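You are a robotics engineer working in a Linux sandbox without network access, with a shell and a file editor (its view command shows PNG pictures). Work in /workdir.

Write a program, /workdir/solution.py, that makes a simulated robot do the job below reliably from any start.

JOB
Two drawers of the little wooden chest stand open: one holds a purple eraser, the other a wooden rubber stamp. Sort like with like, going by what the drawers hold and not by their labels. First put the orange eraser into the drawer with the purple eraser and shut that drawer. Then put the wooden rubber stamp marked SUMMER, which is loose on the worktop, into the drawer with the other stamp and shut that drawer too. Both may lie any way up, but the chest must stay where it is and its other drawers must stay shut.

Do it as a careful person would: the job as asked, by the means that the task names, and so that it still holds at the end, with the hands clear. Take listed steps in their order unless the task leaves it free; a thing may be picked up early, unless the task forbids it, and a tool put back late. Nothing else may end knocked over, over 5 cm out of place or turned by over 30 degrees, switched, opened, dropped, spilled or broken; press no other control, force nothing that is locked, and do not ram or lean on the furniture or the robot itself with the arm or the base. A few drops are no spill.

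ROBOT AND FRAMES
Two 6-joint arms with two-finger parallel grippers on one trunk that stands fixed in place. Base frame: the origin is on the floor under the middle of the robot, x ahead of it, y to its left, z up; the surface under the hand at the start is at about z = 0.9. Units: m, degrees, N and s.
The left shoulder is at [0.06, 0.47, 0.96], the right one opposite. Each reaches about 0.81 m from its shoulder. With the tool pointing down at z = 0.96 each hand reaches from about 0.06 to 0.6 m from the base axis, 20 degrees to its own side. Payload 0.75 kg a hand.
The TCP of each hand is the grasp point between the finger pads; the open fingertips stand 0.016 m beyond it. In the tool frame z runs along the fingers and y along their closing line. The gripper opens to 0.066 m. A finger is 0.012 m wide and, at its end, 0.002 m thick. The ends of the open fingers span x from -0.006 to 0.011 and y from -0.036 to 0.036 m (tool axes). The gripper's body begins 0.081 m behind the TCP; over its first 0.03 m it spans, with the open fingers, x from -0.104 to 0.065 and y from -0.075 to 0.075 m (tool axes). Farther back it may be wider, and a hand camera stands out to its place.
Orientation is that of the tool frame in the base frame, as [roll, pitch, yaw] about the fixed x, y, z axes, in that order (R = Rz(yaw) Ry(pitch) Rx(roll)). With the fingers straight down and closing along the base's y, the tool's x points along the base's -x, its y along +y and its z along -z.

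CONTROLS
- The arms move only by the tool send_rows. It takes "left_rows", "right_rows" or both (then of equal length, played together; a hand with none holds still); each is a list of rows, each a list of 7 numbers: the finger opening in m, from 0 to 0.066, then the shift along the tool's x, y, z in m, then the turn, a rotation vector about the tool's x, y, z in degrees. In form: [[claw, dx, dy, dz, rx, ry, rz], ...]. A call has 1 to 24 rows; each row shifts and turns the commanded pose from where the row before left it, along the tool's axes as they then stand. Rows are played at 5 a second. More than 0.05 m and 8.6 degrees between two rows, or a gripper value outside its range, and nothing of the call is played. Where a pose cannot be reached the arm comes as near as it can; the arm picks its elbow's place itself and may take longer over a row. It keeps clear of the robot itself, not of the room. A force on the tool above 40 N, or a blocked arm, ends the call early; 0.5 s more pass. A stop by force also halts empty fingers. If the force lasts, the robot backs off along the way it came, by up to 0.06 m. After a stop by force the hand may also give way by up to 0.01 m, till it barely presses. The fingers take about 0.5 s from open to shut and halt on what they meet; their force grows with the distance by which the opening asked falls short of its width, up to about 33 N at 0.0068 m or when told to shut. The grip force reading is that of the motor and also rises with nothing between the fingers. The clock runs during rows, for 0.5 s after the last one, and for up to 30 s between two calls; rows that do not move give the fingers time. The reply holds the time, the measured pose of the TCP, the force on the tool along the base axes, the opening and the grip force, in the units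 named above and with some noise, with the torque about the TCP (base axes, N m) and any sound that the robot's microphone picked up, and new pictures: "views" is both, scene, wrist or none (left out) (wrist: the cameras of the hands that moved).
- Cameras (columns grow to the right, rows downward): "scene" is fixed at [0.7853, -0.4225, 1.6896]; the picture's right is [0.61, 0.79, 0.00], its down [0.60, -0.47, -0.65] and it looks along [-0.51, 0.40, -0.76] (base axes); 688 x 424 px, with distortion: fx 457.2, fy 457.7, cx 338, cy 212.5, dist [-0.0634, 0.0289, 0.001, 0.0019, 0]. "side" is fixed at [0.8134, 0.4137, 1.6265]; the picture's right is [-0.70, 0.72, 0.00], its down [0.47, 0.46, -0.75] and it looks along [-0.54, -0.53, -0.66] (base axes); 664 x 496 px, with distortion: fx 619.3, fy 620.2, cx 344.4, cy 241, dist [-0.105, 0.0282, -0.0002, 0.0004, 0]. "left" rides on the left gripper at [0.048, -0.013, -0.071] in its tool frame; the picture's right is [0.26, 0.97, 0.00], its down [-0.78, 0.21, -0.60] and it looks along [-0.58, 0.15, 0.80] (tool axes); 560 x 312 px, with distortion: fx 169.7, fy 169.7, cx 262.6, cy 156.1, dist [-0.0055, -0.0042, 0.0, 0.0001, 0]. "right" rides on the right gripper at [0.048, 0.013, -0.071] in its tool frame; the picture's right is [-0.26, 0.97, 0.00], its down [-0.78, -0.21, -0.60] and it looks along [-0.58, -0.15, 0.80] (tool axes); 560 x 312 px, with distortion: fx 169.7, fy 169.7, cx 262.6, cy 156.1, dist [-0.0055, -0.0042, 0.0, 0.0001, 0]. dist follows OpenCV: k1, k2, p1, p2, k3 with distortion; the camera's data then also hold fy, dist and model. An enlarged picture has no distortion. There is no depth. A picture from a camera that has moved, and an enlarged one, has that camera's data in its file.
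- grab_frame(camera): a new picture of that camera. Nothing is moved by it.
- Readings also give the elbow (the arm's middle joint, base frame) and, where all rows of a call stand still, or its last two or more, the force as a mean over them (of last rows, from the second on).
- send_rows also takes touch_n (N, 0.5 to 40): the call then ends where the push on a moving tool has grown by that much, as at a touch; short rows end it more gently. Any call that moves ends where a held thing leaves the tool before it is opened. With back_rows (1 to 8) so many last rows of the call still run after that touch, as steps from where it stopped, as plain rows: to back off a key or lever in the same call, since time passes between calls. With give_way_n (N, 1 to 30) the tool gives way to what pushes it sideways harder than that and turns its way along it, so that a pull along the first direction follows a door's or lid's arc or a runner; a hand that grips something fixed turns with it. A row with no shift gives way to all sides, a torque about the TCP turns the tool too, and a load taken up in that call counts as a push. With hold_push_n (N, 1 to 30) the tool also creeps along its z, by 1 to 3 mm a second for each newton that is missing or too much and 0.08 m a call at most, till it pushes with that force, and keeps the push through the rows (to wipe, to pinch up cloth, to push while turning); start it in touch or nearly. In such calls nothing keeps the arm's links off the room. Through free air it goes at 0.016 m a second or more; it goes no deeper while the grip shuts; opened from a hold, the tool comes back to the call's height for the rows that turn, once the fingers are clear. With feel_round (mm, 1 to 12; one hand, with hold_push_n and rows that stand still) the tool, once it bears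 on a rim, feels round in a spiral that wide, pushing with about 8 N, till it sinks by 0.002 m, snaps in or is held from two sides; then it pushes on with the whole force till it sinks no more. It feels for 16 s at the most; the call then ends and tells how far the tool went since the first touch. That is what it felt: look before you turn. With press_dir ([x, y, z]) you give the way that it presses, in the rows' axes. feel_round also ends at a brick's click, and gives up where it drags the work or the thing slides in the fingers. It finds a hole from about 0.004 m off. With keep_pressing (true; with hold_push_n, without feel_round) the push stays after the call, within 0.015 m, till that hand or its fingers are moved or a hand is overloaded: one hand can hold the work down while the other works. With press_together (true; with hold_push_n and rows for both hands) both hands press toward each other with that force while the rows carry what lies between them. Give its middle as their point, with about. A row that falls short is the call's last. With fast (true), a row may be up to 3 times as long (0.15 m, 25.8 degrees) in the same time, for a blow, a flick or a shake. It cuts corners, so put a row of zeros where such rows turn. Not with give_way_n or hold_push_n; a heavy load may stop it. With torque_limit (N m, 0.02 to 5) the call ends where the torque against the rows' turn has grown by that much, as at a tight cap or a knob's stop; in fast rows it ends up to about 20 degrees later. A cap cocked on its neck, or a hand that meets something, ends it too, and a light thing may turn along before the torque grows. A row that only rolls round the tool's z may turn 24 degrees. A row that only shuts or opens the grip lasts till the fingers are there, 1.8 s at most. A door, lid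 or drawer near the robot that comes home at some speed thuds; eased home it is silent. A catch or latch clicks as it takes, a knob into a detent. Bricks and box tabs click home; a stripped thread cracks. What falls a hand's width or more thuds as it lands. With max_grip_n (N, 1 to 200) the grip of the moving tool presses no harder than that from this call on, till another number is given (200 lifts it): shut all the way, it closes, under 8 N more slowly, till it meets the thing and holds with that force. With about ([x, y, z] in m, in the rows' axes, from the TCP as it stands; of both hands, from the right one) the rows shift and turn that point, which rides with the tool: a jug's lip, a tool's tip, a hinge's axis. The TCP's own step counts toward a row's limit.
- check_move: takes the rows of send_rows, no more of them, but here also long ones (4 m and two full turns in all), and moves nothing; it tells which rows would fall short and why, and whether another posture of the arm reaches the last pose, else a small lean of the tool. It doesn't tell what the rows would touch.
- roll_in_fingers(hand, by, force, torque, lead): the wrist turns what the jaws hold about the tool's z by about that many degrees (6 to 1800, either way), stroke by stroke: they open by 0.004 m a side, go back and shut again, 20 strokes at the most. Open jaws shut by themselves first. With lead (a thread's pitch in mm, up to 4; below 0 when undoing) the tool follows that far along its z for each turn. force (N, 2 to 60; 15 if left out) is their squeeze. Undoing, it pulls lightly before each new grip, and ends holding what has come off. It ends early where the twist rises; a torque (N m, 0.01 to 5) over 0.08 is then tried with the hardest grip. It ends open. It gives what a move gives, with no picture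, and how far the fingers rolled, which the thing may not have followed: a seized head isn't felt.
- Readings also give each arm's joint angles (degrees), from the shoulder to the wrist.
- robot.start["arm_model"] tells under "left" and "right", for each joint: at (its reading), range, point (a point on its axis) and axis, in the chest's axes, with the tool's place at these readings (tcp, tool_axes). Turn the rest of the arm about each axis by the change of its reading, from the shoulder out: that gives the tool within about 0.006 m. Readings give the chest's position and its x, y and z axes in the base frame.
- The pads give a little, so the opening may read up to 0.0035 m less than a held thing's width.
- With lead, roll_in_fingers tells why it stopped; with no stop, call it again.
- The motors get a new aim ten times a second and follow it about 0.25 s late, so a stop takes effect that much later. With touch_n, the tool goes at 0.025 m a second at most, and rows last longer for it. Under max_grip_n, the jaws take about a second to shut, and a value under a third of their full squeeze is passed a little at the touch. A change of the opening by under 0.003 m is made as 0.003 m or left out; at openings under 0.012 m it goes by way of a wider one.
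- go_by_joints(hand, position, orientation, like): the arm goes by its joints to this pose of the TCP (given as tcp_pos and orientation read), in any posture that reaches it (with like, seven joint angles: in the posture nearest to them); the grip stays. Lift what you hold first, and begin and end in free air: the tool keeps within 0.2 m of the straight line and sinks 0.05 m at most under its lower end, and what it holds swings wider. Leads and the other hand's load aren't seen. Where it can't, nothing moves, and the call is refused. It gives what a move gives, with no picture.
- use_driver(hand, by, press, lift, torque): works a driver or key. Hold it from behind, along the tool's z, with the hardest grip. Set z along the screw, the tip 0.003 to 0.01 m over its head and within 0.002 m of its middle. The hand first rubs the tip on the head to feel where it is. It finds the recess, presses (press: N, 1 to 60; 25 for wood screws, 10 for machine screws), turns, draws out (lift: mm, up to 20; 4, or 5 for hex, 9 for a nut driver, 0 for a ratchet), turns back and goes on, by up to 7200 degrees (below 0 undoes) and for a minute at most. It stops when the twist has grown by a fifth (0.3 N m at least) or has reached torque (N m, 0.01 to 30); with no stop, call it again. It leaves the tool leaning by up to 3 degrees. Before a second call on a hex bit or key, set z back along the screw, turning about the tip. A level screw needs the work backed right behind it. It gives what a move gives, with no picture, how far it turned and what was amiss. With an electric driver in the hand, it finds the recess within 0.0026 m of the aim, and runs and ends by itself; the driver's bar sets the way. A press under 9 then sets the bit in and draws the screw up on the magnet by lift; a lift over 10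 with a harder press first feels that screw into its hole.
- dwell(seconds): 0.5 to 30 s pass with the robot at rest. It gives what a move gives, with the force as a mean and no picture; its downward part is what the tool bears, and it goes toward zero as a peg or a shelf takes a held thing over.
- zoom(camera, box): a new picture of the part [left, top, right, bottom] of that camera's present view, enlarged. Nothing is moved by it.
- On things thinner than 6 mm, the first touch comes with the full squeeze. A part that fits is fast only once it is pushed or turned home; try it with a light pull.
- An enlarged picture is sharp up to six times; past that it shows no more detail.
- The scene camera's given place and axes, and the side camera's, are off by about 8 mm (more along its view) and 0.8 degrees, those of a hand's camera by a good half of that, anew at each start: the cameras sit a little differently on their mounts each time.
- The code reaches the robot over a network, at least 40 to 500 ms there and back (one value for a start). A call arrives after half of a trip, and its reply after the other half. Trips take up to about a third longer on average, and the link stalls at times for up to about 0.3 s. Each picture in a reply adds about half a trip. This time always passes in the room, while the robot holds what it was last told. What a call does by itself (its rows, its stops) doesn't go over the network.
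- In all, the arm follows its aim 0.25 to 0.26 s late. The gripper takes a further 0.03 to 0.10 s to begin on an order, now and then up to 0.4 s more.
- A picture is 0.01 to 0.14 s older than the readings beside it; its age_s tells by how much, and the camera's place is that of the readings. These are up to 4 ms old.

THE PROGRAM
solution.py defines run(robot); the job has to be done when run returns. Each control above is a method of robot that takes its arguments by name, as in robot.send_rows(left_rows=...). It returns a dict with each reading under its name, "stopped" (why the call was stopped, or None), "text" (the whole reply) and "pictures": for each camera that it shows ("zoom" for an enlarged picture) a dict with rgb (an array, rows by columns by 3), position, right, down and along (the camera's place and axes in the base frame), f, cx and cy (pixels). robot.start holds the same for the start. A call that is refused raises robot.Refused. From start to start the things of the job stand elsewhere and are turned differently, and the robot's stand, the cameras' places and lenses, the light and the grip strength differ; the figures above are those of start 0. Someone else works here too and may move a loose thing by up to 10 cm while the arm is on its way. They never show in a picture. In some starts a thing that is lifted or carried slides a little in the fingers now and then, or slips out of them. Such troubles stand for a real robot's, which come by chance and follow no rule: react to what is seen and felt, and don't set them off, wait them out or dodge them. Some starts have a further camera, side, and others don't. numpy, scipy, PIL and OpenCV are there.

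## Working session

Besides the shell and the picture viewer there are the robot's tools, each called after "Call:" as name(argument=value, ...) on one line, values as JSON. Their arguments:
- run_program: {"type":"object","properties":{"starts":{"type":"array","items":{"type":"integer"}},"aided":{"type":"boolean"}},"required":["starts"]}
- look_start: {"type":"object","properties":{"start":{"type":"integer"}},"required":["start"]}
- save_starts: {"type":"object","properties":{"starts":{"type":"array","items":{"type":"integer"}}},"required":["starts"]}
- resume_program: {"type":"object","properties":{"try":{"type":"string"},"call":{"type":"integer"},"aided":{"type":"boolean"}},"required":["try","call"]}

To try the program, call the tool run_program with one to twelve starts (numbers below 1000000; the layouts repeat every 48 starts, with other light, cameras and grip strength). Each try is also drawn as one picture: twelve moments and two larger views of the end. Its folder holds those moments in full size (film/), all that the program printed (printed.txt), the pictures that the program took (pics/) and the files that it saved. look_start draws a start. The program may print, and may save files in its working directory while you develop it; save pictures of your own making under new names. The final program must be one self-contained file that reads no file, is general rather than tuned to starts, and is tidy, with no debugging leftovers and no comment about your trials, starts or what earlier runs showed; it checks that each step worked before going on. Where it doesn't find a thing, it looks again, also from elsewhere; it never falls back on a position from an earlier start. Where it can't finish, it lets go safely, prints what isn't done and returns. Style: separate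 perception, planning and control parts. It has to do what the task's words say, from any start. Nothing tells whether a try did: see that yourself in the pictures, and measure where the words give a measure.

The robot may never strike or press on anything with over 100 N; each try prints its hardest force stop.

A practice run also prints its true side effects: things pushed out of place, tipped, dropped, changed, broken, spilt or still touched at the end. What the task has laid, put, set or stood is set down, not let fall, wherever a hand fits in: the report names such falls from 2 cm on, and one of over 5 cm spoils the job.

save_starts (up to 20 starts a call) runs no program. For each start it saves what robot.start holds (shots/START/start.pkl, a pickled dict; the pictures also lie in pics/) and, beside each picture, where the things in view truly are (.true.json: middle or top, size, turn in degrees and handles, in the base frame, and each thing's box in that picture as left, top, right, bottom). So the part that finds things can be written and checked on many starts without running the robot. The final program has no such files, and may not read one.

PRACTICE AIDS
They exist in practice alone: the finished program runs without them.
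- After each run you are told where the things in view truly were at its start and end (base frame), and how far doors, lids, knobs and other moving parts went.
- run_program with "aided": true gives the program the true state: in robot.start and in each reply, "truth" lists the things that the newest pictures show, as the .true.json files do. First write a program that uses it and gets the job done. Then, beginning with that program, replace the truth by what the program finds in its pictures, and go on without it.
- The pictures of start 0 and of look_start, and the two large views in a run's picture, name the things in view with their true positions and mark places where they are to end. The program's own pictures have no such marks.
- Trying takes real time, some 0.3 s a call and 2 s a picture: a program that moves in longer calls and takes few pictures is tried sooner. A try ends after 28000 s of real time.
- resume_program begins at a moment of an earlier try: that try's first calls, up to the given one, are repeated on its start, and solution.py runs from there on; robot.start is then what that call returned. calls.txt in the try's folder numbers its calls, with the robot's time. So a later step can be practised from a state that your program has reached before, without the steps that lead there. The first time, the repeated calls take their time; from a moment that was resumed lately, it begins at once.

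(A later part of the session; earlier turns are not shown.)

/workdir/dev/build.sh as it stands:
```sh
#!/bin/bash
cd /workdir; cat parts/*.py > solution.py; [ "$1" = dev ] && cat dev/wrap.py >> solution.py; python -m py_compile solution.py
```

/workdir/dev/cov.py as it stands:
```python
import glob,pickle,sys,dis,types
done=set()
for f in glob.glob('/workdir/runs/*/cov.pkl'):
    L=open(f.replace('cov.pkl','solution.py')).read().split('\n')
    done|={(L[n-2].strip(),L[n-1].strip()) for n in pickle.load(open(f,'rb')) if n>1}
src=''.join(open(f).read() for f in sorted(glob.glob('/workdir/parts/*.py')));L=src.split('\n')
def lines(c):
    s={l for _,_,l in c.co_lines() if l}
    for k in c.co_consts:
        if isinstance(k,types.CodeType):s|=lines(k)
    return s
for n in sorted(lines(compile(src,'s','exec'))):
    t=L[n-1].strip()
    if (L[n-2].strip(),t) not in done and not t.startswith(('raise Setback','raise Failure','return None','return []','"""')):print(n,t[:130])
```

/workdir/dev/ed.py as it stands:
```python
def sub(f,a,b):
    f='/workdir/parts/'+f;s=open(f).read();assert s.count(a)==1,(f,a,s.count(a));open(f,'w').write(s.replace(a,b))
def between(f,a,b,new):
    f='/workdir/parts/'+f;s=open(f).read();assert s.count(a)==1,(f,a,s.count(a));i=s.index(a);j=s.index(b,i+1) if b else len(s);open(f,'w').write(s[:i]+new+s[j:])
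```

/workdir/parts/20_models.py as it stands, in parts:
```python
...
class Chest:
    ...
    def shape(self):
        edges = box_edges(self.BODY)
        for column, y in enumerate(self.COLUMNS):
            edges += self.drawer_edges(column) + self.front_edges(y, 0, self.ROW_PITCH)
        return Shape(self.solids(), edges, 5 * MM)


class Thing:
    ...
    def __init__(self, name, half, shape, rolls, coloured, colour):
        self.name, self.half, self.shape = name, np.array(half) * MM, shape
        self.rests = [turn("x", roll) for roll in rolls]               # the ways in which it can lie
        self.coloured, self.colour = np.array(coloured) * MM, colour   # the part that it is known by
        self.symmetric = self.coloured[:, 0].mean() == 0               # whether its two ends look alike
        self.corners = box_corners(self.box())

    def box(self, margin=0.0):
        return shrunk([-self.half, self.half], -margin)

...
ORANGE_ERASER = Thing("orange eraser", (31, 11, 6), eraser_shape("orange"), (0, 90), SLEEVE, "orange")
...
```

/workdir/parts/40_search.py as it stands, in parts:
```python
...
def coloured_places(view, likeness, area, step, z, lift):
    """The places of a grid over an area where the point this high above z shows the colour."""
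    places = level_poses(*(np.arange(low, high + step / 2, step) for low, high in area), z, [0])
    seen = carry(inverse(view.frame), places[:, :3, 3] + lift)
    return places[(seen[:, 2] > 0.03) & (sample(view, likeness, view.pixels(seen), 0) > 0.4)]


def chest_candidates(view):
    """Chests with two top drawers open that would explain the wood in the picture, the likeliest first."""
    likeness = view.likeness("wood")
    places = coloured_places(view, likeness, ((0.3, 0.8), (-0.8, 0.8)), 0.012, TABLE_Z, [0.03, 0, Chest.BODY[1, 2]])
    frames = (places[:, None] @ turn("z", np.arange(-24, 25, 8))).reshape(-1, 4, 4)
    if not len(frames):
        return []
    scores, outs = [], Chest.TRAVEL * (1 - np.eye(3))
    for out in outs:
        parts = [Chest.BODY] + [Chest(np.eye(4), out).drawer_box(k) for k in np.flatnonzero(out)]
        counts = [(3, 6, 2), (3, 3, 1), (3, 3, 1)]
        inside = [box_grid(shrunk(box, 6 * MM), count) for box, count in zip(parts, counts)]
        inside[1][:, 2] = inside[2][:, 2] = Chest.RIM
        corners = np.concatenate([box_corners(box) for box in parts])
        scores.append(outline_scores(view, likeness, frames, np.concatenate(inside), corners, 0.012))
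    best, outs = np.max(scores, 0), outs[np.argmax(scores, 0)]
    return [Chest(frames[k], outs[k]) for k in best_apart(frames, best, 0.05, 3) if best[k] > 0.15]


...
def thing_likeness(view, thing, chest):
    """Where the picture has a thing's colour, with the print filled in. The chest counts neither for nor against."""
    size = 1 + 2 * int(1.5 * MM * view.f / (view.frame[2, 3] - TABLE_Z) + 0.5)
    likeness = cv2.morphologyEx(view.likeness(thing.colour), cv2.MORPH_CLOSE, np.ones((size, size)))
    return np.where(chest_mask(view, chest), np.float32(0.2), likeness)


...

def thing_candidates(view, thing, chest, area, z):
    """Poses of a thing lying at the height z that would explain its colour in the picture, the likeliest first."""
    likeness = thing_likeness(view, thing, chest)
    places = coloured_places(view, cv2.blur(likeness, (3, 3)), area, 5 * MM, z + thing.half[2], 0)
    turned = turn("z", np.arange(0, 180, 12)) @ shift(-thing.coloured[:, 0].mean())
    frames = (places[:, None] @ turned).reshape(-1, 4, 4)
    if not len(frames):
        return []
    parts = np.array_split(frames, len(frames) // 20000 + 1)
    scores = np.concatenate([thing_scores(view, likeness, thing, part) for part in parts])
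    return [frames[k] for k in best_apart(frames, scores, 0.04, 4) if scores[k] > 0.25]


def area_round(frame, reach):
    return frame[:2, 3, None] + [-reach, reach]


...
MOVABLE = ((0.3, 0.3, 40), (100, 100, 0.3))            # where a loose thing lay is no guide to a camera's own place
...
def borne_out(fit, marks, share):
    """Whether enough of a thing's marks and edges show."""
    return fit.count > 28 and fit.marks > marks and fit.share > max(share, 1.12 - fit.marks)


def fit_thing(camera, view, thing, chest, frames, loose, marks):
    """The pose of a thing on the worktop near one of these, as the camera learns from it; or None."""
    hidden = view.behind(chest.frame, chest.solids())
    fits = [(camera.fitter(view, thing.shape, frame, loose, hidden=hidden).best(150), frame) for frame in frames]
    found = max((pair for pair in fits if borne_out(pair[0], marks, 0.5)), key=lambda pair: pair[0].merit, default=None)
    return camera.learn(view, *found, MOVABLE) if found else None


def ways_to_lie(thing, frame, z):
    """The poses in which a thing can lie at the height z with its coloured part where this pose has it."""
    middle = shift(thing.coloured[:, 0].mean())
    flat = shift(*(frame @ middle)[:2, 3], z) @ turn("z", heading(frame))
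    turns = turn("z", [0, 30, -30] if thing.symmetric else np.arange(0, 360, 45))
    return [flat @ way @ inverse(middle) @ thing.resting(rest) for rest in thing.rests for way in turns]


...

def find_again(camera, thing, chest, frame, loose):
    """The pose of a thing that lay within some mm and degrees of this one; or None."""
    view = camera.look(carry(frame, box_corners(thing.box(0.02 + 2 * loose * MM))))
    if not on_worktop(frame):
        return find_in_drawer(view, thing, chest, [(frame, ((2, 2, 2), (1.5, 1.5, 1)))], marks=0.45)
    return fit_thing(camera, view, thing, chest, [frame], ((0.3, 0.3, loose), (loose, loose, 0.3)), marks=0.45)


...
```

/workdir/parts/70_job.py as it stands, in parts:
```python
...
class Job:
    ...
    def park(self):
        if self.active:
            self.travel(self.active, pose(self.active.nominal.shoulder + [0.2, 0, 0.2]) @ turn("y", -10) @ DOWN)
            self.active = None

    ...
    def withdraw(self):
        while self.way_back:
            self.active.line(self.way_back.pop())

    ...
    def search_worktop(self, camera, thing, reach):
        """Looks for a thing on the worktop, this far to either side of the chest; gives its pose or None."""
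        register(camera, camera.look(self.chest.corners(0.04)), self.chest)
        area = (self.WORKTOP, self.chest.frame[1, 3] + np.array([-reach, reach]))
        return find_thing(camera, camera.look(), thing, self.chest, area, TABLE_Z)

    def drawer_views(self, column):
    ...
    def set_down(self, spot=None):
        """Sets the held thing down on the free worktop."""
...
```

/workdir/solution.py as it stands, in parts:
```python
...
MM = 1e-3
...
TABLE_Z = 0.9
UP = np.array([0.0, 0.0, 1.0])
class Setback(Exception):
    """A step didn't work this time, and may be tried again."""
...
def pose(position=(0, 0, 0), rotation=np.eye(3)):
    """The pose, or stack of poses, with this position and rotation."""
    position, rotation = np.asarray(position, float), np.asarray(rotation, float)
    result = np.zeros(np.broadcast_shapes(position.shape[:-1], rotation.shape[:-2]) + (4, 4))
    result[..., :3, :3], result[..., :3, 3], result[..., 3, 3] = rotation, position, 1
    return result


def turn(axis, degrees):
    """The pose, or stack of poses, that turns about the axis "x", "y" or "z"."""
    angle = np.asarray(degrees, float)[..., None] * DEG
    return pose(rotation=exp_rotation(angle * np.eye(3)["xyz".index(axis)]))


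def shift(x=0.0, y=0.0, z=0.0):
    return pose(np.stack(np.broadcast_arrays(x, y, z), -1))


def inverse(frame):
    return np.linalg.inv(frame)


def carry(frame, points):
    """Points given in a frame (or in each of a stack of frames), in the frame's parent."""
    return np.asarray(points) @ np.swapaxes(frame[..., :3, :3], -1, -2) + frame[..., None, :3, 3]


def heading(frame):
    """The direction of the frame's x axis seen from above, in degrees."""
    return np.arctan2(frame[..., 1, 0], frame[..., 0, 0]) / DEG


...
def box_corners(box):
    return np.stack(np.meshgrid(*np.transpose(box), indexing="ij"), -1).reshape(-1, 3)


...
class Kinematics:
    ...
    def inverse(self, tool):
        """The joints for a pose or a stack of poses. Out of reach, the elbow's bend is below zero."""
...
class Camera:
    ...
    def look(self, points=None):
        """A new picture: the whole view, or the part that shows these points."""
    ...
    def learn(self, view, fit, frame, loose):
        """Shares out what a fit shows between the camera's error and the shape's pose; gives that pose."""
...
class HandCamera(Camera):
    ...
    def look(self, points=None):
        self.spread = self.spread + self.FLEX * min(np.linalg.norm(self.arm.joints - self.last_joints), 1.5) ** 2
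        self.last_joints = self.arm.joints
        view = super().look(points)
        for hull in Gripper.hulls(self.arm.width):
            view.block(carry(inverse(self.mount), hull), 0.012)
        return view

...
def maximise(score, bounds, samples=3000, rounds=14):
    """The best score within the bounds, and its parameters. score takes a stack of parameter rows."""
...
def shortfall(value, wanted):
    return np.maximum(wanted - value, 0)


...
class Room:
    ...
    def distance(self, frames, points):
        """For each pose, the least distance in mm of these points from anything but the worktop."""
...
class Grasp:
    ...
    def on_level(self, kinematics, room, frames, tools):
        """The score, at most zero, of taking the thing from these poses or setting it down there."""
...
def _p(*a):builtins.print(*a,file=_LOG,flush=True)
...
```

```bash
cd /workdir; python - <<'EOF'
s=open('dev/cov.py').read()
s=s.replace("if (L[n-2].strip(),t) not in done and not t.startswith((","if n>405 and L[n-1].startswith('    ') and not t[0].isupper() and (L[n-2].strip(),t) not in done and not t.startswith(('def ','@',")
open('dev/cov.py','w').write(s)
EOF
cat dev/x_ends.py; echo ------; cat dev/x_drag.py; sed -n '/^def plan_spot/,/^def plan_staging/p' parts/50_planning.py; sed -n '/^def outline_scores/,/^def chest_candidates/p' parts/40_search.py
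```

```text
# ---- practice: first move each thing by its ends (_MODE 1) or by a drag (_MODE 2) ----
_done={};_opp=Job.plan_pick
def _pp(self,thing,resident,grasp,may_stage):
    global plan_stowing,plan_staging
    n=_done.get(thing,0);_done[thing]=n+1
    if n>=len(_MODES):return _opp(self,thing,resident,grasp,may_stage)
    if _MODES[n]==2:return None
    a,b=plan_stowing,plan_staging
    plan_stowing=lambda k,r,g,be,f:a(k,r,g,be,f) if f is None else (-30,None)
    plan_staging=lambda k,r,c,g,f,ag:b(k,r,c,g,f,ag) if g is not grasp else (-30,None,None)
    try:return _opp(self,thing,resident,grasp,may_stage)
    finally:plan_stowing,plan_staging=a,b
Job.plan_pick=_pp
------

# ---- practice: drag first, then drop in and about the drawer ----
_done={};_rng=np.random.default_rng(int(abs(time.time())*1000)%100000)
_opp=Job.plan_pick
def _pp(self,thing,resident,grasp,may_stage):
    if _DRAG and not _done.get(('drag',thing)) and inverse(self.chest.frame)[0]@self.places[thing][:,3]>-.15:
        _done[('drag',thing)]=1;return None
    return _opp(self,thing,resident,grasp,may_stage)
Job.plan_pick=_pp
_olow=Job.lower
def _low(self,berth,row):
    hold,arm=self.hold,self.hold.arm;k=_done.get(hold.thing,0)
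    if k>=_DROPS:return _olow(self,berth,row)
    _done[hold.thing]=k+1;rise=berth.rise(berth.poses(row[None]))[0];back=_rng.choice(_BACK)
    arm.line(shift(-back,0,0)@berth.tool(row,rise,hold.grip));_p('   DROP',hold.thing.name,back)
    arm.grip(berth.release+.006);arm.grip(0)
    raise Setback('dropped for practice')
Job.lower=_low
_oh=Chest.holds
def _holds(self,column,points):
    r=_oh(self,column,points);_p('   holds',r,(carry(inverse(self.frame),points).max(0)*1000));return r
Chest.holds=_holds
def plan_spot(kinematics, room, chest, grasp, grips, bounds, more):
    """A pose on the free worktop before the chest to set a thing down in: score, pose and the grasp's row.

    grips gives the tool in the thing's frame for rows within the bounds; more scores the rows and poses further.
    """
    def poses(x):
        return chest.frame @ shift(x[:, -3], x[:, -2], grasp.half[2]) @ turn("z", x[:, -1])

    def score(x):
        frames = poses(x)
        setting = grasp.on_level(kinematics, room, frames, frames @ grips(x))
        crowding = shortfall(room.distance(frames, grasp.points), 45) + 30 * room.clutter(carry(frames, patch)).mean(1)
        return setting + more(x, frames) - crowding - 5 * np.abs(x[:, -2])

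    reach = grasp.half[:2] + 22 * MM
    patch = box_grid([(*-reach, -grasp.half[2]), (*reach, 0)], (9, 9, 1))
    near = max(-0.24, 0.32 - chest.frame[0, 3])
    value, x = maximise(score, bounds + [(near, near + 0.11), (-0.2, 0.2), (-180, 180)], 2000, 10)
    return value, poses(x[None])[0], x[:-3]


def plan_staging(kinematics, room, chest, grasp, frame, again):
def outline_scores(view, likeness, frames, inside, corners, margin):
    """For each pose, how much better a colour fills a shape's outline than a ring round it."""
    seen = inverse(view.frame) @ frames
    compass = turn("z", np.arange(12) * 30)[:, :2, 0]
    hull = view.pixels(carry(seen, corners))
    ring = np.take_along_axis(hull, (hull @ compass.T).argmax(1)[..., None], 1)
    ring = ring + compass * (1.5 + margin * view.f / np.maximum(seen[:, 2, 3], 0.02))[:, None, None]
    ring = np.concatenate([ring, (ring + np.roll(ring, 1, 1)) / 2], 1)
    fill = sample(view, likeness, view.pixels(carry(seen, inside)), 0.3).mean(1)
    return fill - 1.5 * sample(view, likeness, ring, 0.2).mean(1)


def best_apart(frames, scores, distance, count):
    """The indices of the best poses that lie apart from each other."""
    chosen, left = [], np.ones(len(frames), bool)
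    while left.any() and len(chosen) < count:
        chosen.append(np.where(left, scores, -np.inf).argmax())
        left &= np.linalg.norm(frames[:, :3, 3] - frames[chosen[-1], :3, 3], axis=1) > distance
    return chosen


def coloured_places(view, likeness, area, step, z, lift):
    """The places of a grid over an area where the point this high above z shows the colour."""
    places = level_poses(*(np.arange(low, high + step / 2, step) for low, high in area), z, [0])
    seen = carry(inverse(view.frame), places[:, :3, 3] + lift)
    return places[(seen[:, 2] > 0.03) & (sample(view, likeness, view.pixels(seen), 0) > 0.4)]


def chest_candidates(view):
```

```bash
cd /workdir; sed -n '/^def thing_candidates/,/^def area_round/p' parts/40_search.py | tail -8; cat > /tmp/e5.py <<'EOF'
exec(open('/workdir/dev/ed.py').read())
S='40_search.py';J='70_job.py'
between(S,'def thing_candidates(','    frames = (places','''def thing_candidates(view, thing, chest, area, pitch):
    """Poses of a thing at this pitch on the worktop that would explain its colour in a view, the likeliest first."""
    likeness, resting = thing_likeness(view, thing, chest), thing.resting(turn("y", pitch))
    x, _, z = carry(resting, thing.coloured).mean(0)
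    places = coloured_places(view, cv2.blur(likeness, (3, 3)), area, 5 * MM, TABLE_Z, z * UP)
    turned = turn("z", np.arange(0, 180, 12)) @ shift(-x) @ resting
''')
between(S,'def ways_to_lie(','def find_again(','''def ways_to_rest(thing, frame, pitch):
    """The poses in which a thing can rest at this pitch on the worktop, with its coloured part as in this pose."""
    pitched = turn("y", pitch)
    x = carry(pitched, thing.coloured)[:, 0].mean()
    level = frame @ inverse(pitched) @ shift(x)
    flat = shift(*level[:2, 3], TABLE_Z) @ turn("z", heading(level))
    turns = turn("z", [0, 30, -30] if thing.symmetric else np.arange(0, 360, 45))
    return [flat @ way @ shift(-x) @ thing.resting(pitched @ rest) for rest in thing.rests for way in turns]


def find_thing(camera, view, thing, chest, area, pitches):
    """The pose of a thing that rests at one of these pitches anywhere in an area of the worktop; or None."""
    for rough in thing_candidates(view, thing, chest, area, 0):
        close, guesses = camera.look(carry(rough, box_corners(thing.box(0.03)))), []
        for pitch in pitches:
            for frame in thing_candidates(close, thing, chest, area_round(rough, 0.04), pitch)[:1]:
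                guesses += ways_to_rest(thing, frame, pitch)
        found = fit_thing(camera, close, thing, chest, guesses, ((0.3, 0.3, 10), (5, 5, 0.3)), marks=0.66)
        if found is not None:
            return found
    return None


''')
sub(J,'''        return find_thing(camera, camera.look(), thing, self.chest, area, TABLE_Z)
''','''        may_stand = thing in self.handled and thing.is_stout
        return find_thing(camera, camera.look(), thing, self.chest, area, (0, 90) if may_stand else (0,))
''')
sub('20_models.py','''        self.corners = box_corners(self.box())
''','''        self.is_stout = self.half[0] < 3 * self.half.min()             # whether it may stay on end after a fall
        self.corners = box_corners(self.box())
''')
EOF
python /tmp/e5.py; grep -n "ways_to_lie\|thing_candidates\|find_thing(" dev/*.py | cut -c1-140
cat > dev/x_stand.py <<'EOF'

# ---- practice: set the stamp on end, drop the eraser into its drawer, exercise rare paths ----
_done={};_opi=Job.put_in
def _pi(self,resident):
    hold,arm=self.hold,self.hold.arm;k=_done.get(hold.thing,0);_done[hold.thing]=k+1
    if k==0 and hold.thing is ORANGE_ERASER:
        self.withdraw();self.set_down();raise Setback('set down for practice')
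    if k==0:
        room=self.room()
        def poses(x):return self.chest.frame@shift(x[:,0],x[:,1],.027)@turn('z',x[:,2])@turn('y',90*np.sign(x[:,3]))
        def score(x):
            f=poses(x);t=f@hold.grip
            return hold.grasp.on_level(arm.kinematics,room,f,t)-shortfall(room.distance(f,hold.grasp.points),45)-30*room.clutter(f[:,:3,3]*[1,1,0]+[0,0,.9])
        v,x=maximise(score,[(-.22,-.11),(-.2,.2),(-180,180),(-1,1)]);_p('   STAND',v,x)
        self.set_down(poses(x[None])[0]);self.places.pop(hold.thing);self.park();raise Setback('stood on end for practice')
    return _opi(self,resident)
Job.put_in=_pi
_olar=Job.look_after_release
def _lar(self,thing,column):
    if thing is ORANGE_ERASER:self.places.pop(thing)
    else:_olar(self,thing,column)
Job.look_after_release=_lar
EOF
dev/build.sh dev; cat dev/x_stand.py >> solution.py; ls dev
```

```text
    if not len(frames):
        return []
    parts = np.array_split(frames, len(frames) // 20000 + 1)
    scores = np.concatenate([thing_scores(view, likeness, thing, part) for part in parts])
    return [frames[k] for k in best_apart(frames, scores, 0.04, 4) if scores[k] > 0.25]


def area_round(frame, reach):
dev/t2.py:17:            cs=thing_candidates(v,th,ch,((.15,.75),(-.85,.85)),.9);e=[np.linalg.norm(k[:2,3]-T[n]['centre'][:2]) for _,k in cs]
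base.py
build.sh
calf.py
calib.py
calo.py
colstat.py
cov.py
dims.py
dump.py
dump2.py
dump_rel.py
ed.py
feas.py
lagdata.py
lagfit.py
load.py
mont.py
moves.py
plot.py
rect.py
replay.py
smoke.py
stiff.py
stops.py
summ.py
summ2.py
t1.py
t10.py
t11.py
t12.py
t13.py
t14.py
t2.py
t3.py
t4.py
t5.py
t6.py
t7.py
t8.py
t9.py
t_rel.py
wrap.py
x_ctl.py
x_drag.py
x_ends.py
x_push.py
x_stand.py
```

Call:
run_program(starts=[304,306], aided=true)

```text
start 304: the program ran to its end; ended at 449 s after 240 calls; force stops 0; side effects: none; picture: runs/027_start304/film.png
truly, at the start (base frame, m): eraser middle [0.476, -0.316, 0.906], turned 33.0 degrees; inside of the tags drawer top [0.521, -0.179, 0.958], turned -90.0 degrees; tags drawer middle [0.518, -0.179, 0.97], slid to 0.075 (shut 0.0, open 0.075); summer stamp middle [0.414, -0.008, 0.913], turned 26.0 degrees; inside of the gems drawer top [0.521, -0.1, 0.958], turned -90.0 degrees; gems drawer middle [0.518, -0.1, 0.97], slid to 0.075 (shut 0.0, open 0.075); eraser middle [0.54, -0.178, 0.964], turned -90.0 degrees; school stamp middle [0.54, -0.1, 0.971], turned -90.0 degrees; trim chest middle [0.6, -0.1, 0.952], turned -90.0 degrees; spares drawer middle [0.593, -0.1, 0.92], slid to 0.0 (shut 0.0, open 0.075); buttons drawer middle [0.593, -0.021, 0.97], slid to 0.0 (shut 0.0, open 0.075); foam square middle [0.533, 0.219, 0.901], turned -90.0 degrees
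truly, at the end (base frame, m): eraser middle [0.58, -0.176, 0.97], turned 47.0 degrees; tags drawer middle [0.595, -0.179, 0.97], slid to 0.0002 (shut 0.0, open 0.075); summer stamp middle [0.58, -0.1, 0.971], turned 95.0 degrees; gems drawer middle [0.595, -0.1, 0.97], slid to 0.0 (shut 0.0, open 0.075); foam square middle [0.533, 0.256, 0.901], turned -90.0 degrees; foam square middle [0.533, 0.243, 0.901], turned -90.0 degrees
truly, parts that move: tags drawer slides from 0 (shut) to 75 (open) mm: 75 at the start, -0 to 75 on the way, 0.2 at the end; gems drawer slides from 0 (shut) to 75 (open) mm: 75 at the start, -0 to 75 on the way, 0 at the end; spares drawer slides from 0 (shut) to 75 (open) mm: 0 at the start, 0 to 0 on the way, 0 at the end; buttons drawer slides from 0 (shut) to 75 (open) mm: 0 at the start, 0 to 0 on the way, 0 at the end; studs drawer slides from 0 (shut) to 75 (open) mm: 0 at the start, 0 to 0 on the way, 0 at the end; top middle drawer unit drawer slides from 0 (shut) to 475 (open) mm: 0 at the start, 0 to 0 on the way, 0 at the end; scraps drawer slides from 0 (shut) to 75 (open) mm: 0 at the start, 0 to 0 on the way, 0 at the end
Trying again: set down for practice.
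Done: put the orange eraser with the purple eraser
Done: shut the purple eraser's drawer
solution.py:2308: UserWarning: Gimbal lock detected. Setting third angle to zero since it is not possible to uniquely determine all angles.
  if not show:_p(f'[{len(_R.log)}] {name}',' '.join(_fmt(x) for x in a))
Trying again: stood on end for practice.
Trying again: the drawer doesn't show well.
Done: put the SUMMER stamp with the other stamp
Done: shut the other stamp's drawer
cpu 178 calls 240

start 306: the program ran to its end; ended at 469 s after 218 calls; force stops 0; side effects: none; picture: runs/027_start306/film.png
truly, at the start (base frame, m): eraser middle [0.339, -0.174, 0.906], turned -144.0 degrees; inside of the tags drawer top [0.521, -0.129, 0.958], turned -90.0 degrees; tags drawer middle [0.518, -0.129, 0.97], slid to 0.075 (shut 0.0, open 0.075); summer stamp middle [0.483, 0.189, 0.913], turned 56.0 degrees; inside of the gems drawer top [0.521, -0.05, 0.958], turned -90.0 degrees; gems drawer middle [0.518, -0.05, 0.97], slid to 0.075 (shut 0.0, open 0.075); eraser middle [0.54, -0.128, 0.964], turned -90.0 degrees; school stamp middle [0.54, -0.05, 0.971], turned -90.0 degrees; foam square middle [0.533, 0.306, 0.901], turned -90.0 degrees; foam square middle [0.533, 0.293, 0.901], turned -90.0 degrees; foam square middle [0.545, 0.306, 0.901], turned -90.0 degrees; foam square middle [0.533, 0.281, 0.901], turned -90.0 degrees; foam square middle [0.545, 0.293, 0.901], turned -90.0 degrees; foam square middle [0.558, 0.306, 0.901], turned -90.0 degrees; foam square middle [0.533, 0.268, 0.901], turned -90.0 degrees; foam square middle [0.545, 0.281, 0.901], turned -90.0 degrees
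truly, at the end (base frame, m): eraser middle [0.582, -0.124, 0.97], turned 44.0 degrees; inside of the tags drawer top [0.6, -0.128, 0.958], turned -90.0 degrees; tags drawer middle [0.597, -0.128, 0.97], slid to 0.0 (shut 0.0, open 0.075); summer stamp middle [0.581, -0.046, 0.971], turned -88.0 degrees; inside of the gems drawer top [0.599, -0.049, 0.958], turned -90.0 degrees; gems drawer middle [0.596, -0.049, 0.97], slid to 0.0004 (shut 0.0, open 0.075); foam square middle [0.533, 0.306, 0.901], turned -90.0 degrees; foam square middle [0.533, 0.293, 0.901], turned -90.0 degrees; foam square middle [0.545, 0.306, 0.901], turned -90.0 degrees; foam square middle [0.533, 0.281, 0.901], turned -90.0 degrees; foam square middle [0.545, 0.293, 0.901], turned -90.0 degrees; foam square middle [0.533, 0.268, 0.901], turned -90.0 degrees; foam square middle [0.558, 0.306, 0.901], turned -90.0 degrees; foam square middle [0.545, 0.281, 0.901], turned -90.0 degrees; foam square middle [0.558, 0.293, 0.901], turned -90.0 degrees; foam square middle [0.545, 0.268, 0.901], turned -90.0 degrees
truly, parts that move: tags drawer slides from 0 (shut) to 75 (open) mm: 75 at the start, -0 to 75 on the way, 0 at the end; gems drawer slides from 0 (shut) to 75 (open) mm: 75 at the start, -0 to 75 on the way, 0.4 at the end; buttons drawer slides from 0 (shut) to 75 (open) mm: 0 at the start, 0 to 0 on the way, 0 at the end; studs drawer slides from 0 (shut) to 75 (open) mm: 0 at the start, 0 to 0 on the way, 0 at the end; top middle drawer unit drawer slides from 0 (shut) to 475 (open) mm: 0 at the start, 0 to 0 on the way, 0 at the end; spares drawer slides from 0 (shut) to 75 (open) mm: 0 at the start, 0 to 0 on the way, 0 at the end; second middle drawer unit drawer slides from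 0 (shut) to 475 (open) mm: 0 at the start, 0 to 0 on the way, 0 at the end; scraps drawer slides from 0 (shut) to 75 (open) mm: 0 at the start, 0 to 0 on the way, 0 at the end
Trying again: set down for practice.
Done: put the orange eraser with the purple eraser
Done: shut the purple eraser's drawer
solution.py:2308: UserWarning: Gimbal lock detected. Setting third angle to zero since it is not possible to uniquely determine all angles.
  if not show:_p(f'[{len(_R.log)}] {name}',' '.join(_fmt(x) for x in a))
Trying again: stood on end for practice.
Done: put the SUMMER stamp with the other stamp
Done: shut the other stamp's drawer
cpu 170 calls 218
```

```bash
cd /workdir; for r in 304 306; do echo == $r; grep -E "STAND|find_thing|find_tumbled|plan_pick|>> |let_go|plan_release" runs/027_start$r/log.txt | cut -c1-175 | tail -24; done; grep -B12 "drawer doesn't show well" runs/027_start304/log.txt | cut -c1-150
```

```text
== 304
  [80] find_thing right f32 mk 0.31 sh 0.32 n 45 su 2.9 corr [0. 0. 0.] 0.0 -> None
  [83] find_thing scene  -> None
  [89] find_thing side f35 mk 0.85 sh 0.22 n 38 su 0.8 corr [0. 0. 0.] 0.0 -> None
  [96] find_tumbled  f39 mk 0.97 sh 0.83 n 133 su 1.8 -> [ 503.  -183.   971.1] rpy[-9. -9. 46.] ERR [0.1 0.7 1.1] yaw0 T(13)
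>> Done: put the orange eraser with the purple eraser
>> Done: shut the purple eraser's drawer
  [127] find_thing side f52 mk 0.97 sh 0.37 n 61 su 1.8 corr [0. 0. 0.] 0.0 -> None
  [133] find_thing scene f54 mk 0.07 sh 0.75 n 151 su 2.2 corr [0. 0. 0.] 0.0 -> None
  [141] find_thing scene f57 mk 0.89 sh 0.45 n 73 su 2.3 corr [0. 0. 0.] 0.0 -> None
  [147] find_thing side f59 mk 0.97 sh 0.39 n 62 su 1.9 corr [0. 0. 0.] 0.0 -> None
  [151] find_thing right f61 mk 0.97 sh 0.92 n 124 su 3.0 corr [-0.1 -0.2 -0.8] 0.2 -> [411.8 -12.9 913. ] rpy[ 0. -0. 25.] ERR [-1.2 -1.2  0. ] yaw-0 T(0)
[151] plan_pick -> right  [-34.    0.1] None
   STAND -30.0 [  -0.1   -0.  -172.5    0.4]
[166] let_go 0.0460
>> Trying again: stood on end for practice.
  [174] find_thing scene f69 mk 0.88 sh 0.77 n 48 su 2.6 corr [-0.1 -0.1 -0.1] 0.0 -> [ 397.4 -121.1  927. ] rpy[  69.   90. -105.] ERR [-0.6  0.3  0. ] yaw68 T(90)
[174] plan_pick -> right  [29.6  2.8] None
  plan_release 3.6 [-42.6   0.1 -89.1  -2.   -2.3  12.6]
>> Trying again: the drawer doesn't show well.
  plan_release 3.5 [-42.5   0.  -84.5  65.9   0.4  13.9]
[210] let_go 0.0320
>> Done: put the SUMMER stamp with the other stamp
>> Done: shut the other stamp's drawer
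>> cpu 178 calls 240
== 306
>> Trying again: set down for practice.
[40] plan_pick -> right  [0.3 5.9] None
  plan_release 4.7 [-36.  -78.7  39.3 -18.4  -4.7   4.3]
[67] let_go 0.0260
  [71] find_thing right  -> None
  [74] find_thing scene  -> None
  [80] find_thing side f34 mk 0.51 sh 0.21 n 33 su 3.1 corr [0. 0. 0.] 0.0 -> None
  [86] find_tumbled  f38 mk 0.97 sh 0.79 n 138 su 2.4 -> [ 505.9 -130.   971.8] rpy[-8. -9. 42.] ERR [-0.6  1.3  1.8] yaw-0 T(13)
>> Done: put the orange eraser with the purple eraser
>> Done: shut the purple eraser's drawer
  [115] find_thing side f51 mk 0.89 sh 0.68 n 110 su 2.0 corr [-0.   0.3 -0.4] 0.1 -> [484.1 182.2 913.1] rpy[ 0. -0. 55.] ERR [ 0.3 -2.9  0.1] yaw-1 T(0)
[117] plan_pick -> left  [-12.1   0. ] [320.  -46.2 913. ] rpy[  0.   0. -63.]
[130] let_go 0.0460
[132] plan_pick -> right  [-37.2  -1.1] None
   STAND -7.53643861217732 [  -0.1    0.2 -149.2    0.8]
[147] let_go 0.0460
>> Trying again: stood on end for practice.
  [155] find_thing scene f63 mk 0.81 sh 0.82 n 49 su 2.3 corr [ 0.  -0.1 -0.1] 0.0 -> [427.9 112.6 927. ] rpy[ 79.  90. -72.] ERR [0.6 0.1 0. ] yaw78 T(90)
[155] plan_pick -> right  [-38.9  -2.7] None
  plan_release 3.1 [-41.9  -0.1  92.9   1.6  -0.5  13.3]
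[186] let_go 0.0320
>> Done: put the SUMMER stamp with the other stamp
>> Done: shut the other stamp's drawer
>> cpu 170 calls 218
    [179] line e[-0.4  0.2 -1.4] F[ -8. -12.   2.] w45.8 b104
    [181] line e[0.3 0.5 0.6] F[ 8. 13. -5.] w26.8 b104
    [182] line e[-0.5 -0.3 -0. ] F[ 4. 14. -3.] w26.8 b108
[182] put_in other stamp
  [183] find_held right f72 mk 0.97 sh 0.73 n 88 su 2.0 -> [ 3.4  0.1 20. ] rpy[-180.  -29.   -0.] ERR [-1.3  0.5 -0.6] yaw41 T(90)
  plan_release 3.6 [-42.6   0.1 -89.1  -2.   -2.3  12.6]
  [186] find_held right f73 mk 0.97 sh 0.83 n 105 su 2.0 -> [ 3.6  0.3 19.5] rpy[180. -29.  -0.] ERR [-2.5  4.6  1.6] yaw2 T(4)
  [187] register right f74 mk 0.50 sh 0.67 n 98 su 0.8 corr [ 3.2 -4.7  0.3] 1.6 -> True
[187] lower  [-42.6   0.1 -89.1  -2.   -2.3  12.6]
    [188] line e[-0.6  0.4 -1.7] F[-26. -14. -12.] w26.8 b27
  [189] find_held right f75 mk 0.97 sh 0.68 n 80 su 1.9 -> [ 3.5  0.2 19.7] rpy[-180.  -30.   -0.] ERR [0.8 1.4 2.4] yaw-0 T(4)
  [190] register right f76 mk 0.50 sh 0.69 n 39 su 0.7 corr [0. 0. 0.] 0.0 -> False
>> Trying again: the drawer doesn't show well.
```

```bash
cd /workdir; python - <<'EOF'
import cv2,numpy as np
fs=['runs/027_start304/f052_find_thing.jpg','runs/027_start304/f057_find_thing.jpg','runs/025_start290/f045_find_thing.jpg']
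ims=[cv2.imread(f) for f in fs];cv2.imwrite('/tmp/a.png',np.hstack([cv2.resize(i,(int(i.shape[1]*400/i.shape[0]),400)) for i in ims]))
EOF
grep -h "find_thing" runs/02[4-6]*/log.txt | awk '{k=$3" "($0~/None/?"None":"ok"); c[k]++} END{for(k in c)print k,c[k]}'
```

```text
left ok 5
side ok 38
scene None 14
side None 28
scene ok 17
right ok 6
left None 2
right None 6
```

View /tmp/a.png

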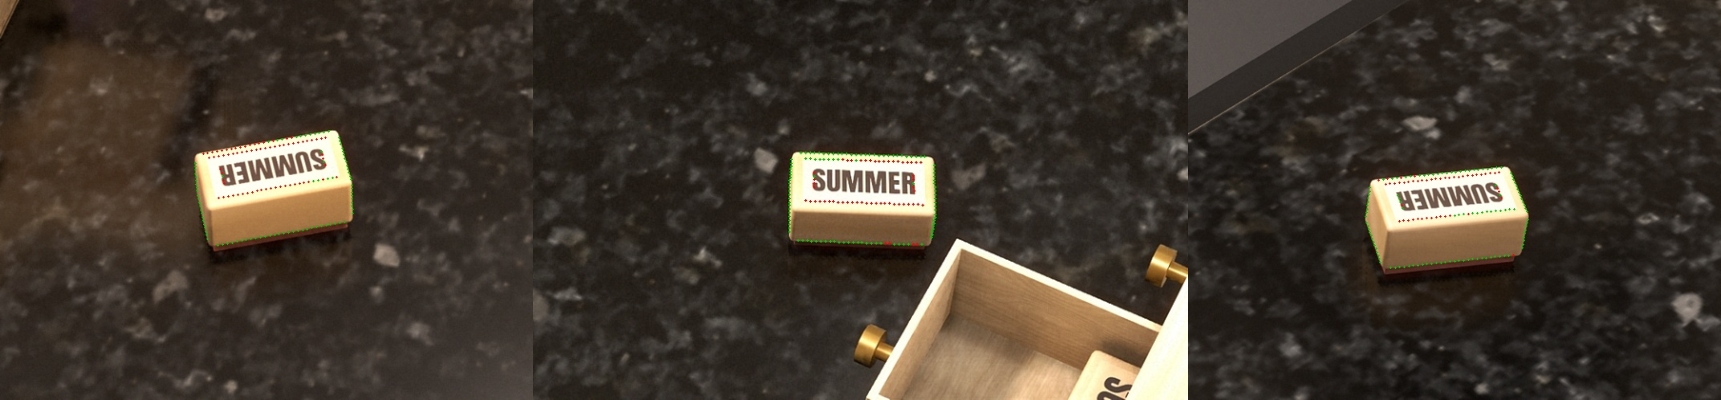

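```bash
cd /workdir; grep -E "find_(thing|again) .*-> None" runs/0{18,19,2*}_*/log.txt | awk '{for(i=1;i<=NF;i++){if($i=="mk")m=$(i+1);if($i=="sh")s=$(i+1)} if($0~/ mk /&&m>0.8&&s>0.25)print $1,$3,$4,$5,"mk",m,"sh",s}' | sed 's/runs.//;s/.log.txt://' | sort -k6,6nr | head -40
```

```text
024_start257 find_thing side f42 mk 0.97 sh 0.42
024_start257 find_thing side f7 mk 0.97 sh 0.39
024_start257 find_thing side f9 mk 0.97 sh 0.40
024_start276 find_thing scene f44 mk 0.97 sh 0.39
025_start290 find_thing side f45 mk 0.97 sh 0.38
025_start290 find_thing side f9 mk 0.97 sh 0.38
025_start317 find_thing side f44 mk 0.97 sh 0.44
025_start317 find_thing side f9 mk 0.97 sh 0.44
026_start290 find_thing side f41 mk 0.97 sh 0.39
026_start290 find_thing side f9 mk 0.97 sh 0.39
026_start299 find_thing side f43 mk 0.97 sh 0.35
026_start299 find_thing side f50 mk 0.97 sh 0.35
026_start299 find_thing side f9 mk 0.97 sh 0.36
027_start304 find_thing side f52 mk 0.97 sh 0.37
027_start304 find_thing side f59 mk 0.97 sh 0.39
027_start304 find_thing side f9 mk 0.97 sh 0.39
026_start297 find_thing scene f44 mk 0.95 sh 0.47
026_start297 find_thing scene f47 mk 0.95 sh 0.46
024_start276 find_thing side f42 mk 0.94 sh 0.31
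020_start99 find_thing side f62 mk 0.93 sh 0.37
024_start276 find_thing side f49 mk 0.93 sh 0.31
027_start304 find_thing scene f57 mk 0.89 sh 0.45
020_start99 find_thing side f34 mk 0.87 sh 0.26
021_start146 find_thing scene f11 mk 0.83 sh 0.36
021_start146 find_thing scene f64 mk 0.83 sh 0.35
021_start146 find_thing scene f67 mk 0.82 sh 0.36
024_start281 find_thing side f9 mk 0.82 sh 0.32
```

```bash
cd /workdir; python - <<'EOF'
import cv2,numpy as np
L=[('024_start257',42),('024_start257',7),('024_start276',44),('025_start317',9),('026_start299',43),('026_start297',44),('024_start276',42),('020_start99',62),('021_start146',11),('024_start281',9)]
ims=[cv2.resize(cv2.imread(f'runs/{r}/f{n:03d}_find_thing.jpg'),(280,200)) for r,n in L];cv2.imwrite('/tmp/a.png',np.vstack([np.hstack(ims[:5]),np.hstack(ims[5:])]))
EOF
```

```text
(no output)
```

View /tmp/a.png

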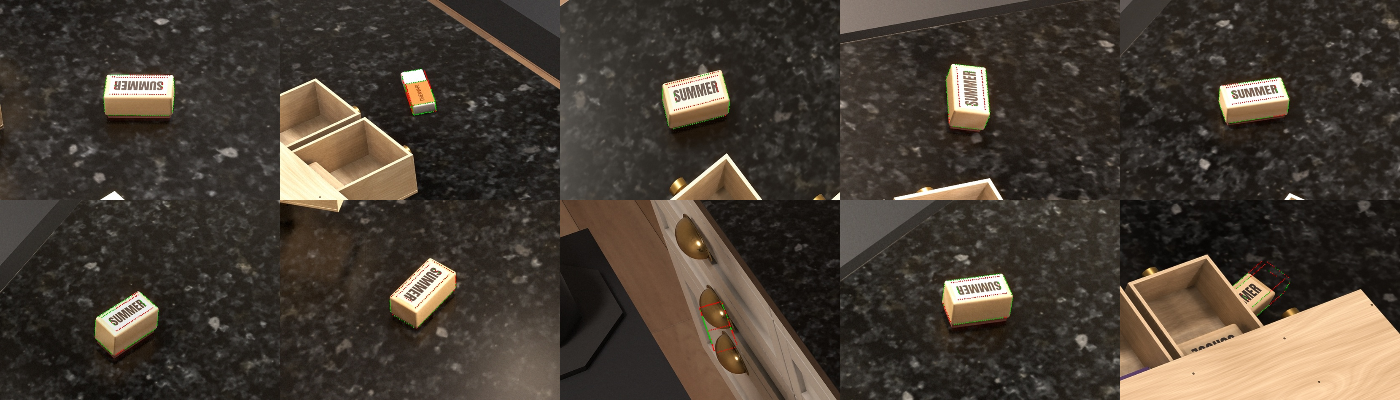

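```bash
cd /workdir; cat > /tmp/e6.py <<'EOF'
exec(open('/workdir/dev/ed.py').read())
S='40_search.py'
sub(S,'''    found = max((pair for pair in fits if borne_out(pair[0], marks, 0.5)), key=lambda pair: pair[0].merit, default=None)
    return camera.learn(view, *found, MOVABLE) if found else None
''','''    fits = [(fit, frame) for fit, frame in fits if borne_out(fit, marks, 0.5) or borne_out(fit, 0.95, 0.35)]
    return camera.learn(view, *max(fits, key=lambda pair: pair[0].merit), MOVABLE) if fits else None
''')
EOF
python /tmp/e6.py; dev/build.sh dev; echo '_MODES=[1,2]' >> solution.py; cat dev/x_ends.py >> solution.py
```

```text
(no output)
```

Call:
run_program(starts=[308], aided=true)

```text
start 308: the program ran to its end; ended at 262 s after 133 calls; force stops 0; side effects: eraser on the floor; eraser was dropped, not set down; picture: runs/028_start308/film.png
truly, at the start (base frame, m): eraser middle [0.384, -0.195, 0.906], turned 45.0 degrees; inside of the tags drawer top [0.521, -0.029, 0.958], turned -90.0 degrees; tags drawer middle [0.518, -0.029, 0.97], slid to 0.075 (shut 0.0, open 0.075); summer stamp middle [0.461, 0.244, 0.913], turned -74.0 degrees; inside of the gems drawer top [0.521, 0.05, 0.958], turned -90.0 degrees; gems drawer middle [0.518, 0.05, 0.97], slid to 0.075 (shut 0.0, open 0.075); eraser middle [0.54, -0.028, 0.964], turned -90.0 degrees; school stamp middle [0.54, 0.05, 0.971], turned -90.0 degrees; buttons drawer middle [0.593, 0.129, 0.97], slid to 0.0 (shut 0.0, open 0.075); trim chest middle [0.6, 0.05, 0.952], turned -90.0 degrees; studs drawer middle [0.593, 0.129, 0.92], slid to 0.0 (shut 0.0, open 0.075)
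truly, at the end (base frame, m): eraser middle [0.135, -0.285, 0.006], turned -51.0 degrees; inside of the tags drawer top [0.521, -0.029, 0.958], turned -90.0 degrees; tags drawer middle [0.518, -0.029, 0.97], slid to 0.075 (shut 0.0, open 0.075); summer stamp middle [0.461, 0.244, 0.913], turned -74.0 degrees; inside of the gems drawer top [0.521, 0.05, 0.958], turned -90.0 degrees; gems drawer middle [0.518, 0.05, 0.97], slid to 0.075 (shut 0.0, open 0.075); foam square middle [0.533, 0.406, 0.901], turned -90.0 degrees; foam square middle [0.533, 0.393, 0.901], turned -90.0 degrees; foam square middle [0.533, 0.381, 0.901], turned -90.0 degrees; foam square middle [0.533, 0.368, 0.901], turned -90.0 degrees; foam square middle [0.545, 0.406, 0.901], turned -90.0 degrees; foam square middle [0.545, 0.393, 0.901], turned -90.0 degrees; foam square middle [0.545, 0.381, 0.901], turned -90.0 degrees; foam square middle [0.545, 0.368, 0.901], turned -90.0 degrees; foam square middle [0.558, 0.406, 0.901], turned -90.0 degrees; foam square middle [0.545, 0.356, 0.901], turned -90.0 degrees
truly, parts that move: tags drawer slides from 0 (shut) to 75 (open) mm: 75 at the start, 75 to 75 on the way, 75 at the end; gems drawer slides from 0 (shut) to 75 (open) mm: 75 at the start, 75 to 75 on the way, 75 at the end; buttons drawer slides from 0 (shut) to 75 (open) mm: 0 at the start, 0 to 0 on the way, 0 at the end; studs drawer slides from 0 (shut) to 75 (open) mm: 0 at the start, 0 to 0 on the way, 0 at the end; top middle drawer unit drawer slides from 0 (shut) to 475 (open) mm: 0 at the start, 0 to 0 on the way, 0 at the end; spares drawer slides from 0 (shut) to 75 (open) mm: 0 at the start, 0 to 0 on the way, 0 at the end; top right drawer unit drawer slides from 0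 (shut) to 475 (open) mm: 0 at the start, 0 to 0 on the way, 0 at the end; scraps drawer slides from 0 (shut) to 75 (open) mm: 0 at the start, 0 to 0 on the way, 0 at the end
Trying again: the orange eraser isn't where it was.
Trying again: the orange eraser isn't where it was.
Giving up: the orange eraser wasn't found. Not done: put the orange eraser with the purple eraser; shut the purple eraser's drawer; put the SUMMER stamp with the other stamp; shut the other stamp's drawer.
cpu 82 calls 133
```

```bash
cd /workdir; grep -v "register\|plan_stowing" runs/028_start308/log.txt | sed -n 10,62p | cut -c1-190
```

```text
[13] glance 
  [16] find_thing side  -> None
  [19] find_thing side f8 mk 0.91 sh 0.55 n 89 su 3.3 corr [-0.2  0.7 -0.2] 0.1 -> [456.6 244.1 913.1] rpy[  0.  -0. 104.] ERR [ 1.4 -1.6  0.1] yaw-1 T(0)
  [22] find_thing scene f10 mk 0.97 sh 0.78 n 126 su 1.3 corr [-0.2 -0.3 -0. ] 0.0 -> [ 372.6 -192.1  906. ] rpy[ 0.  0. 44.] ERR [0.1 0.2 0. ] yaw-1 T(0)
  plan_staging -1.8 [320.   53.5 906. ] rpy[  0.   0. -29.]
  plan_staging -0.2 [319.8  39.9 906. ] rpy[  0.   0. -63.]
[24] plan_pick -> right  [15.8 -0. ] [319.8  39.9 906. ] rpy[  0.   0. -63.]
[24] pick orange eraser right  [15.8 -0. ]
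  [26] find_again right f12 mk 0.97 sh 0.64 n 102 su 0.5 corr [4.7 0.6 0.7] 1.2 -> [ 373.4 -196.6  906. ] rpy[ 0.  0. 43.] ERR [ 1.  -4.4  0. ] yaw-2 T(0)
    [27] line e[0.4 1.1 1. ] F[2. 4. 6.] w66.0 b82
  [28] find_again right f13 mk 0.30 sh 0.07 n 12 su 1.0 corr [0. 0. 0.] 0.0 -> None
>> Trying again: the orange eraser isn't where it was.
    [29] line e[ 0.1 -0.6 -0.9] F[ -1.  -2. -10.] w66.0 b74
[30] locate orange eraser
  [33] find_thing right f15 mk 0.96 sh 0.61 n 92 su 1.3 corr [-1.2 -0.2 -1.4] 0.5 -> [ 301.3 -226.5  906. ] rpy[-0.  0. 44.] ERR [-2.7 -1.2  0. ] yaw1 T(0)
[33] drag orange eraser 
  plan_drag -1.1 [ 3.3  5.8 21.9] rpy[179.  55.  77.]
  plan_drag -0.0 [-6.8  1.  22. ] rpy[180.   0. -34.]
  [35] find_again right f16 mk 0.97 sh 0.65 n 105 su 1.1 corr [ 1.7 -4.8 -5.6] 1.7 -> [ 304.3 -230.9  906. ] rpy[-0.  0. 43.] ERR [ 0.3 -5.5  0. ] yaw-0 T(0)
    [36] line e[0.5 1.2 0.8] F[2. 2. 7.] w0.0 b97
  [37] find_again right f17 mk 0.97 sh 0.49 n 65 su 0.6 corr [0.5 0.1 0.2] 0.1 -> [ 306.2 -233.2  906. ] rpy[-0.  0. 41.] ERR [ 2.2 -7.8  0. ] yaw-2 T(0)
    [38] line e[ 0.2 -0.4 -0.5] F[3. 3. 7.] w0.0 b101
    [39] push T[75.0, 75.0] ch[600.  50. 952.] y-90 t0 ff [-0. -0. -7.] e [ 1.7  0.1 -1.1] F [-0.3  1.8 16.2] w0.0
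    [40] push T[75.0, 75.0] ch[600.  50. 952.] y-90 t0 ff [-0. -0. -7.] e [ 1.2  2.9 -1.5] F [ 9.  10.8  5.6] w0.0
   TEXT 41 ['heard: thud']
    [41] line e[-0.   1.1 -0.7] F[ -1.  -0. -11.] w0.0 b111
    [42] line e[ 0.6 -0.2  1.1] F[ -1.  -0. -11.] w0.0 b106
  [43] find_again right f18 mk 0.53 sh 0.12 n 19 su 1.6 corr [0. 0. 0.] 0.0 -> None
>> Trying again: the orange eraser isn't where it was.
[44] locate orange eraser
  [48] find_thing right f20 mk 0.87 sh 0.37 n 41 su 1.7 corr [0. 0. 0.] 0.0 -> None
  [52] find_thing side  -> None
  [56] find_thing left f23 mk 0.32 sh 0.35 n 57 su 3.7 corr [0. 0. 0.] 0.0 -> None
  [61] find_thing right f25 mk 0.47 sh 0.32 n 54 su 2.4 corr [0. 0. 0.] 0.0 -> None
  [65] find_thing left  -> None
  [68] find_thing left  -> None
  [73] find_thing right f29 mk 0.34 sh 0.33 n 52 su 3.2 corr [0. 0. 0.] 0.0 -> None
  [77] find_thing left  -> None
  [81] find_thing right  -> None
  [85] find_thing left  -> None
  [88] find_thing scene  -> None
  [90] find_thing side  -> None
  [94] find_thing left  -> None
  [99] find_thing right f37 mk 0.68 sh 0.48 n 40 su 3.3 corr [0. 0. 0.] 0.0 -> None
  [103] find_thing left  -> None
  [106] find_thing left  -> None
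  [112] find_thing right f41 mk 0.35 sh 0.31 n 49 su 4.1 corr [0. 0. 0.] 0.0 -> None
  [116] find_thing left  -> None
  [123] find_thing right f44 mk 0.29 sh 0.40 n 73 su 4.7 corr [0. 0. 0.] 0.0 -> None
  [128] find_thing left f46 mk 0.95 sh 0.16 n 27 su 1.2 corr [0. 0. 0.] 0.0 -> None
  [133] find_thing scene f48 mk 0.11 sh 0.28 n 35 su 0.9 corr [0. 0. 0.] 0.0 -> None
Traceback (most recent call last):
  File "solution.py", line 2336, in _pers
```

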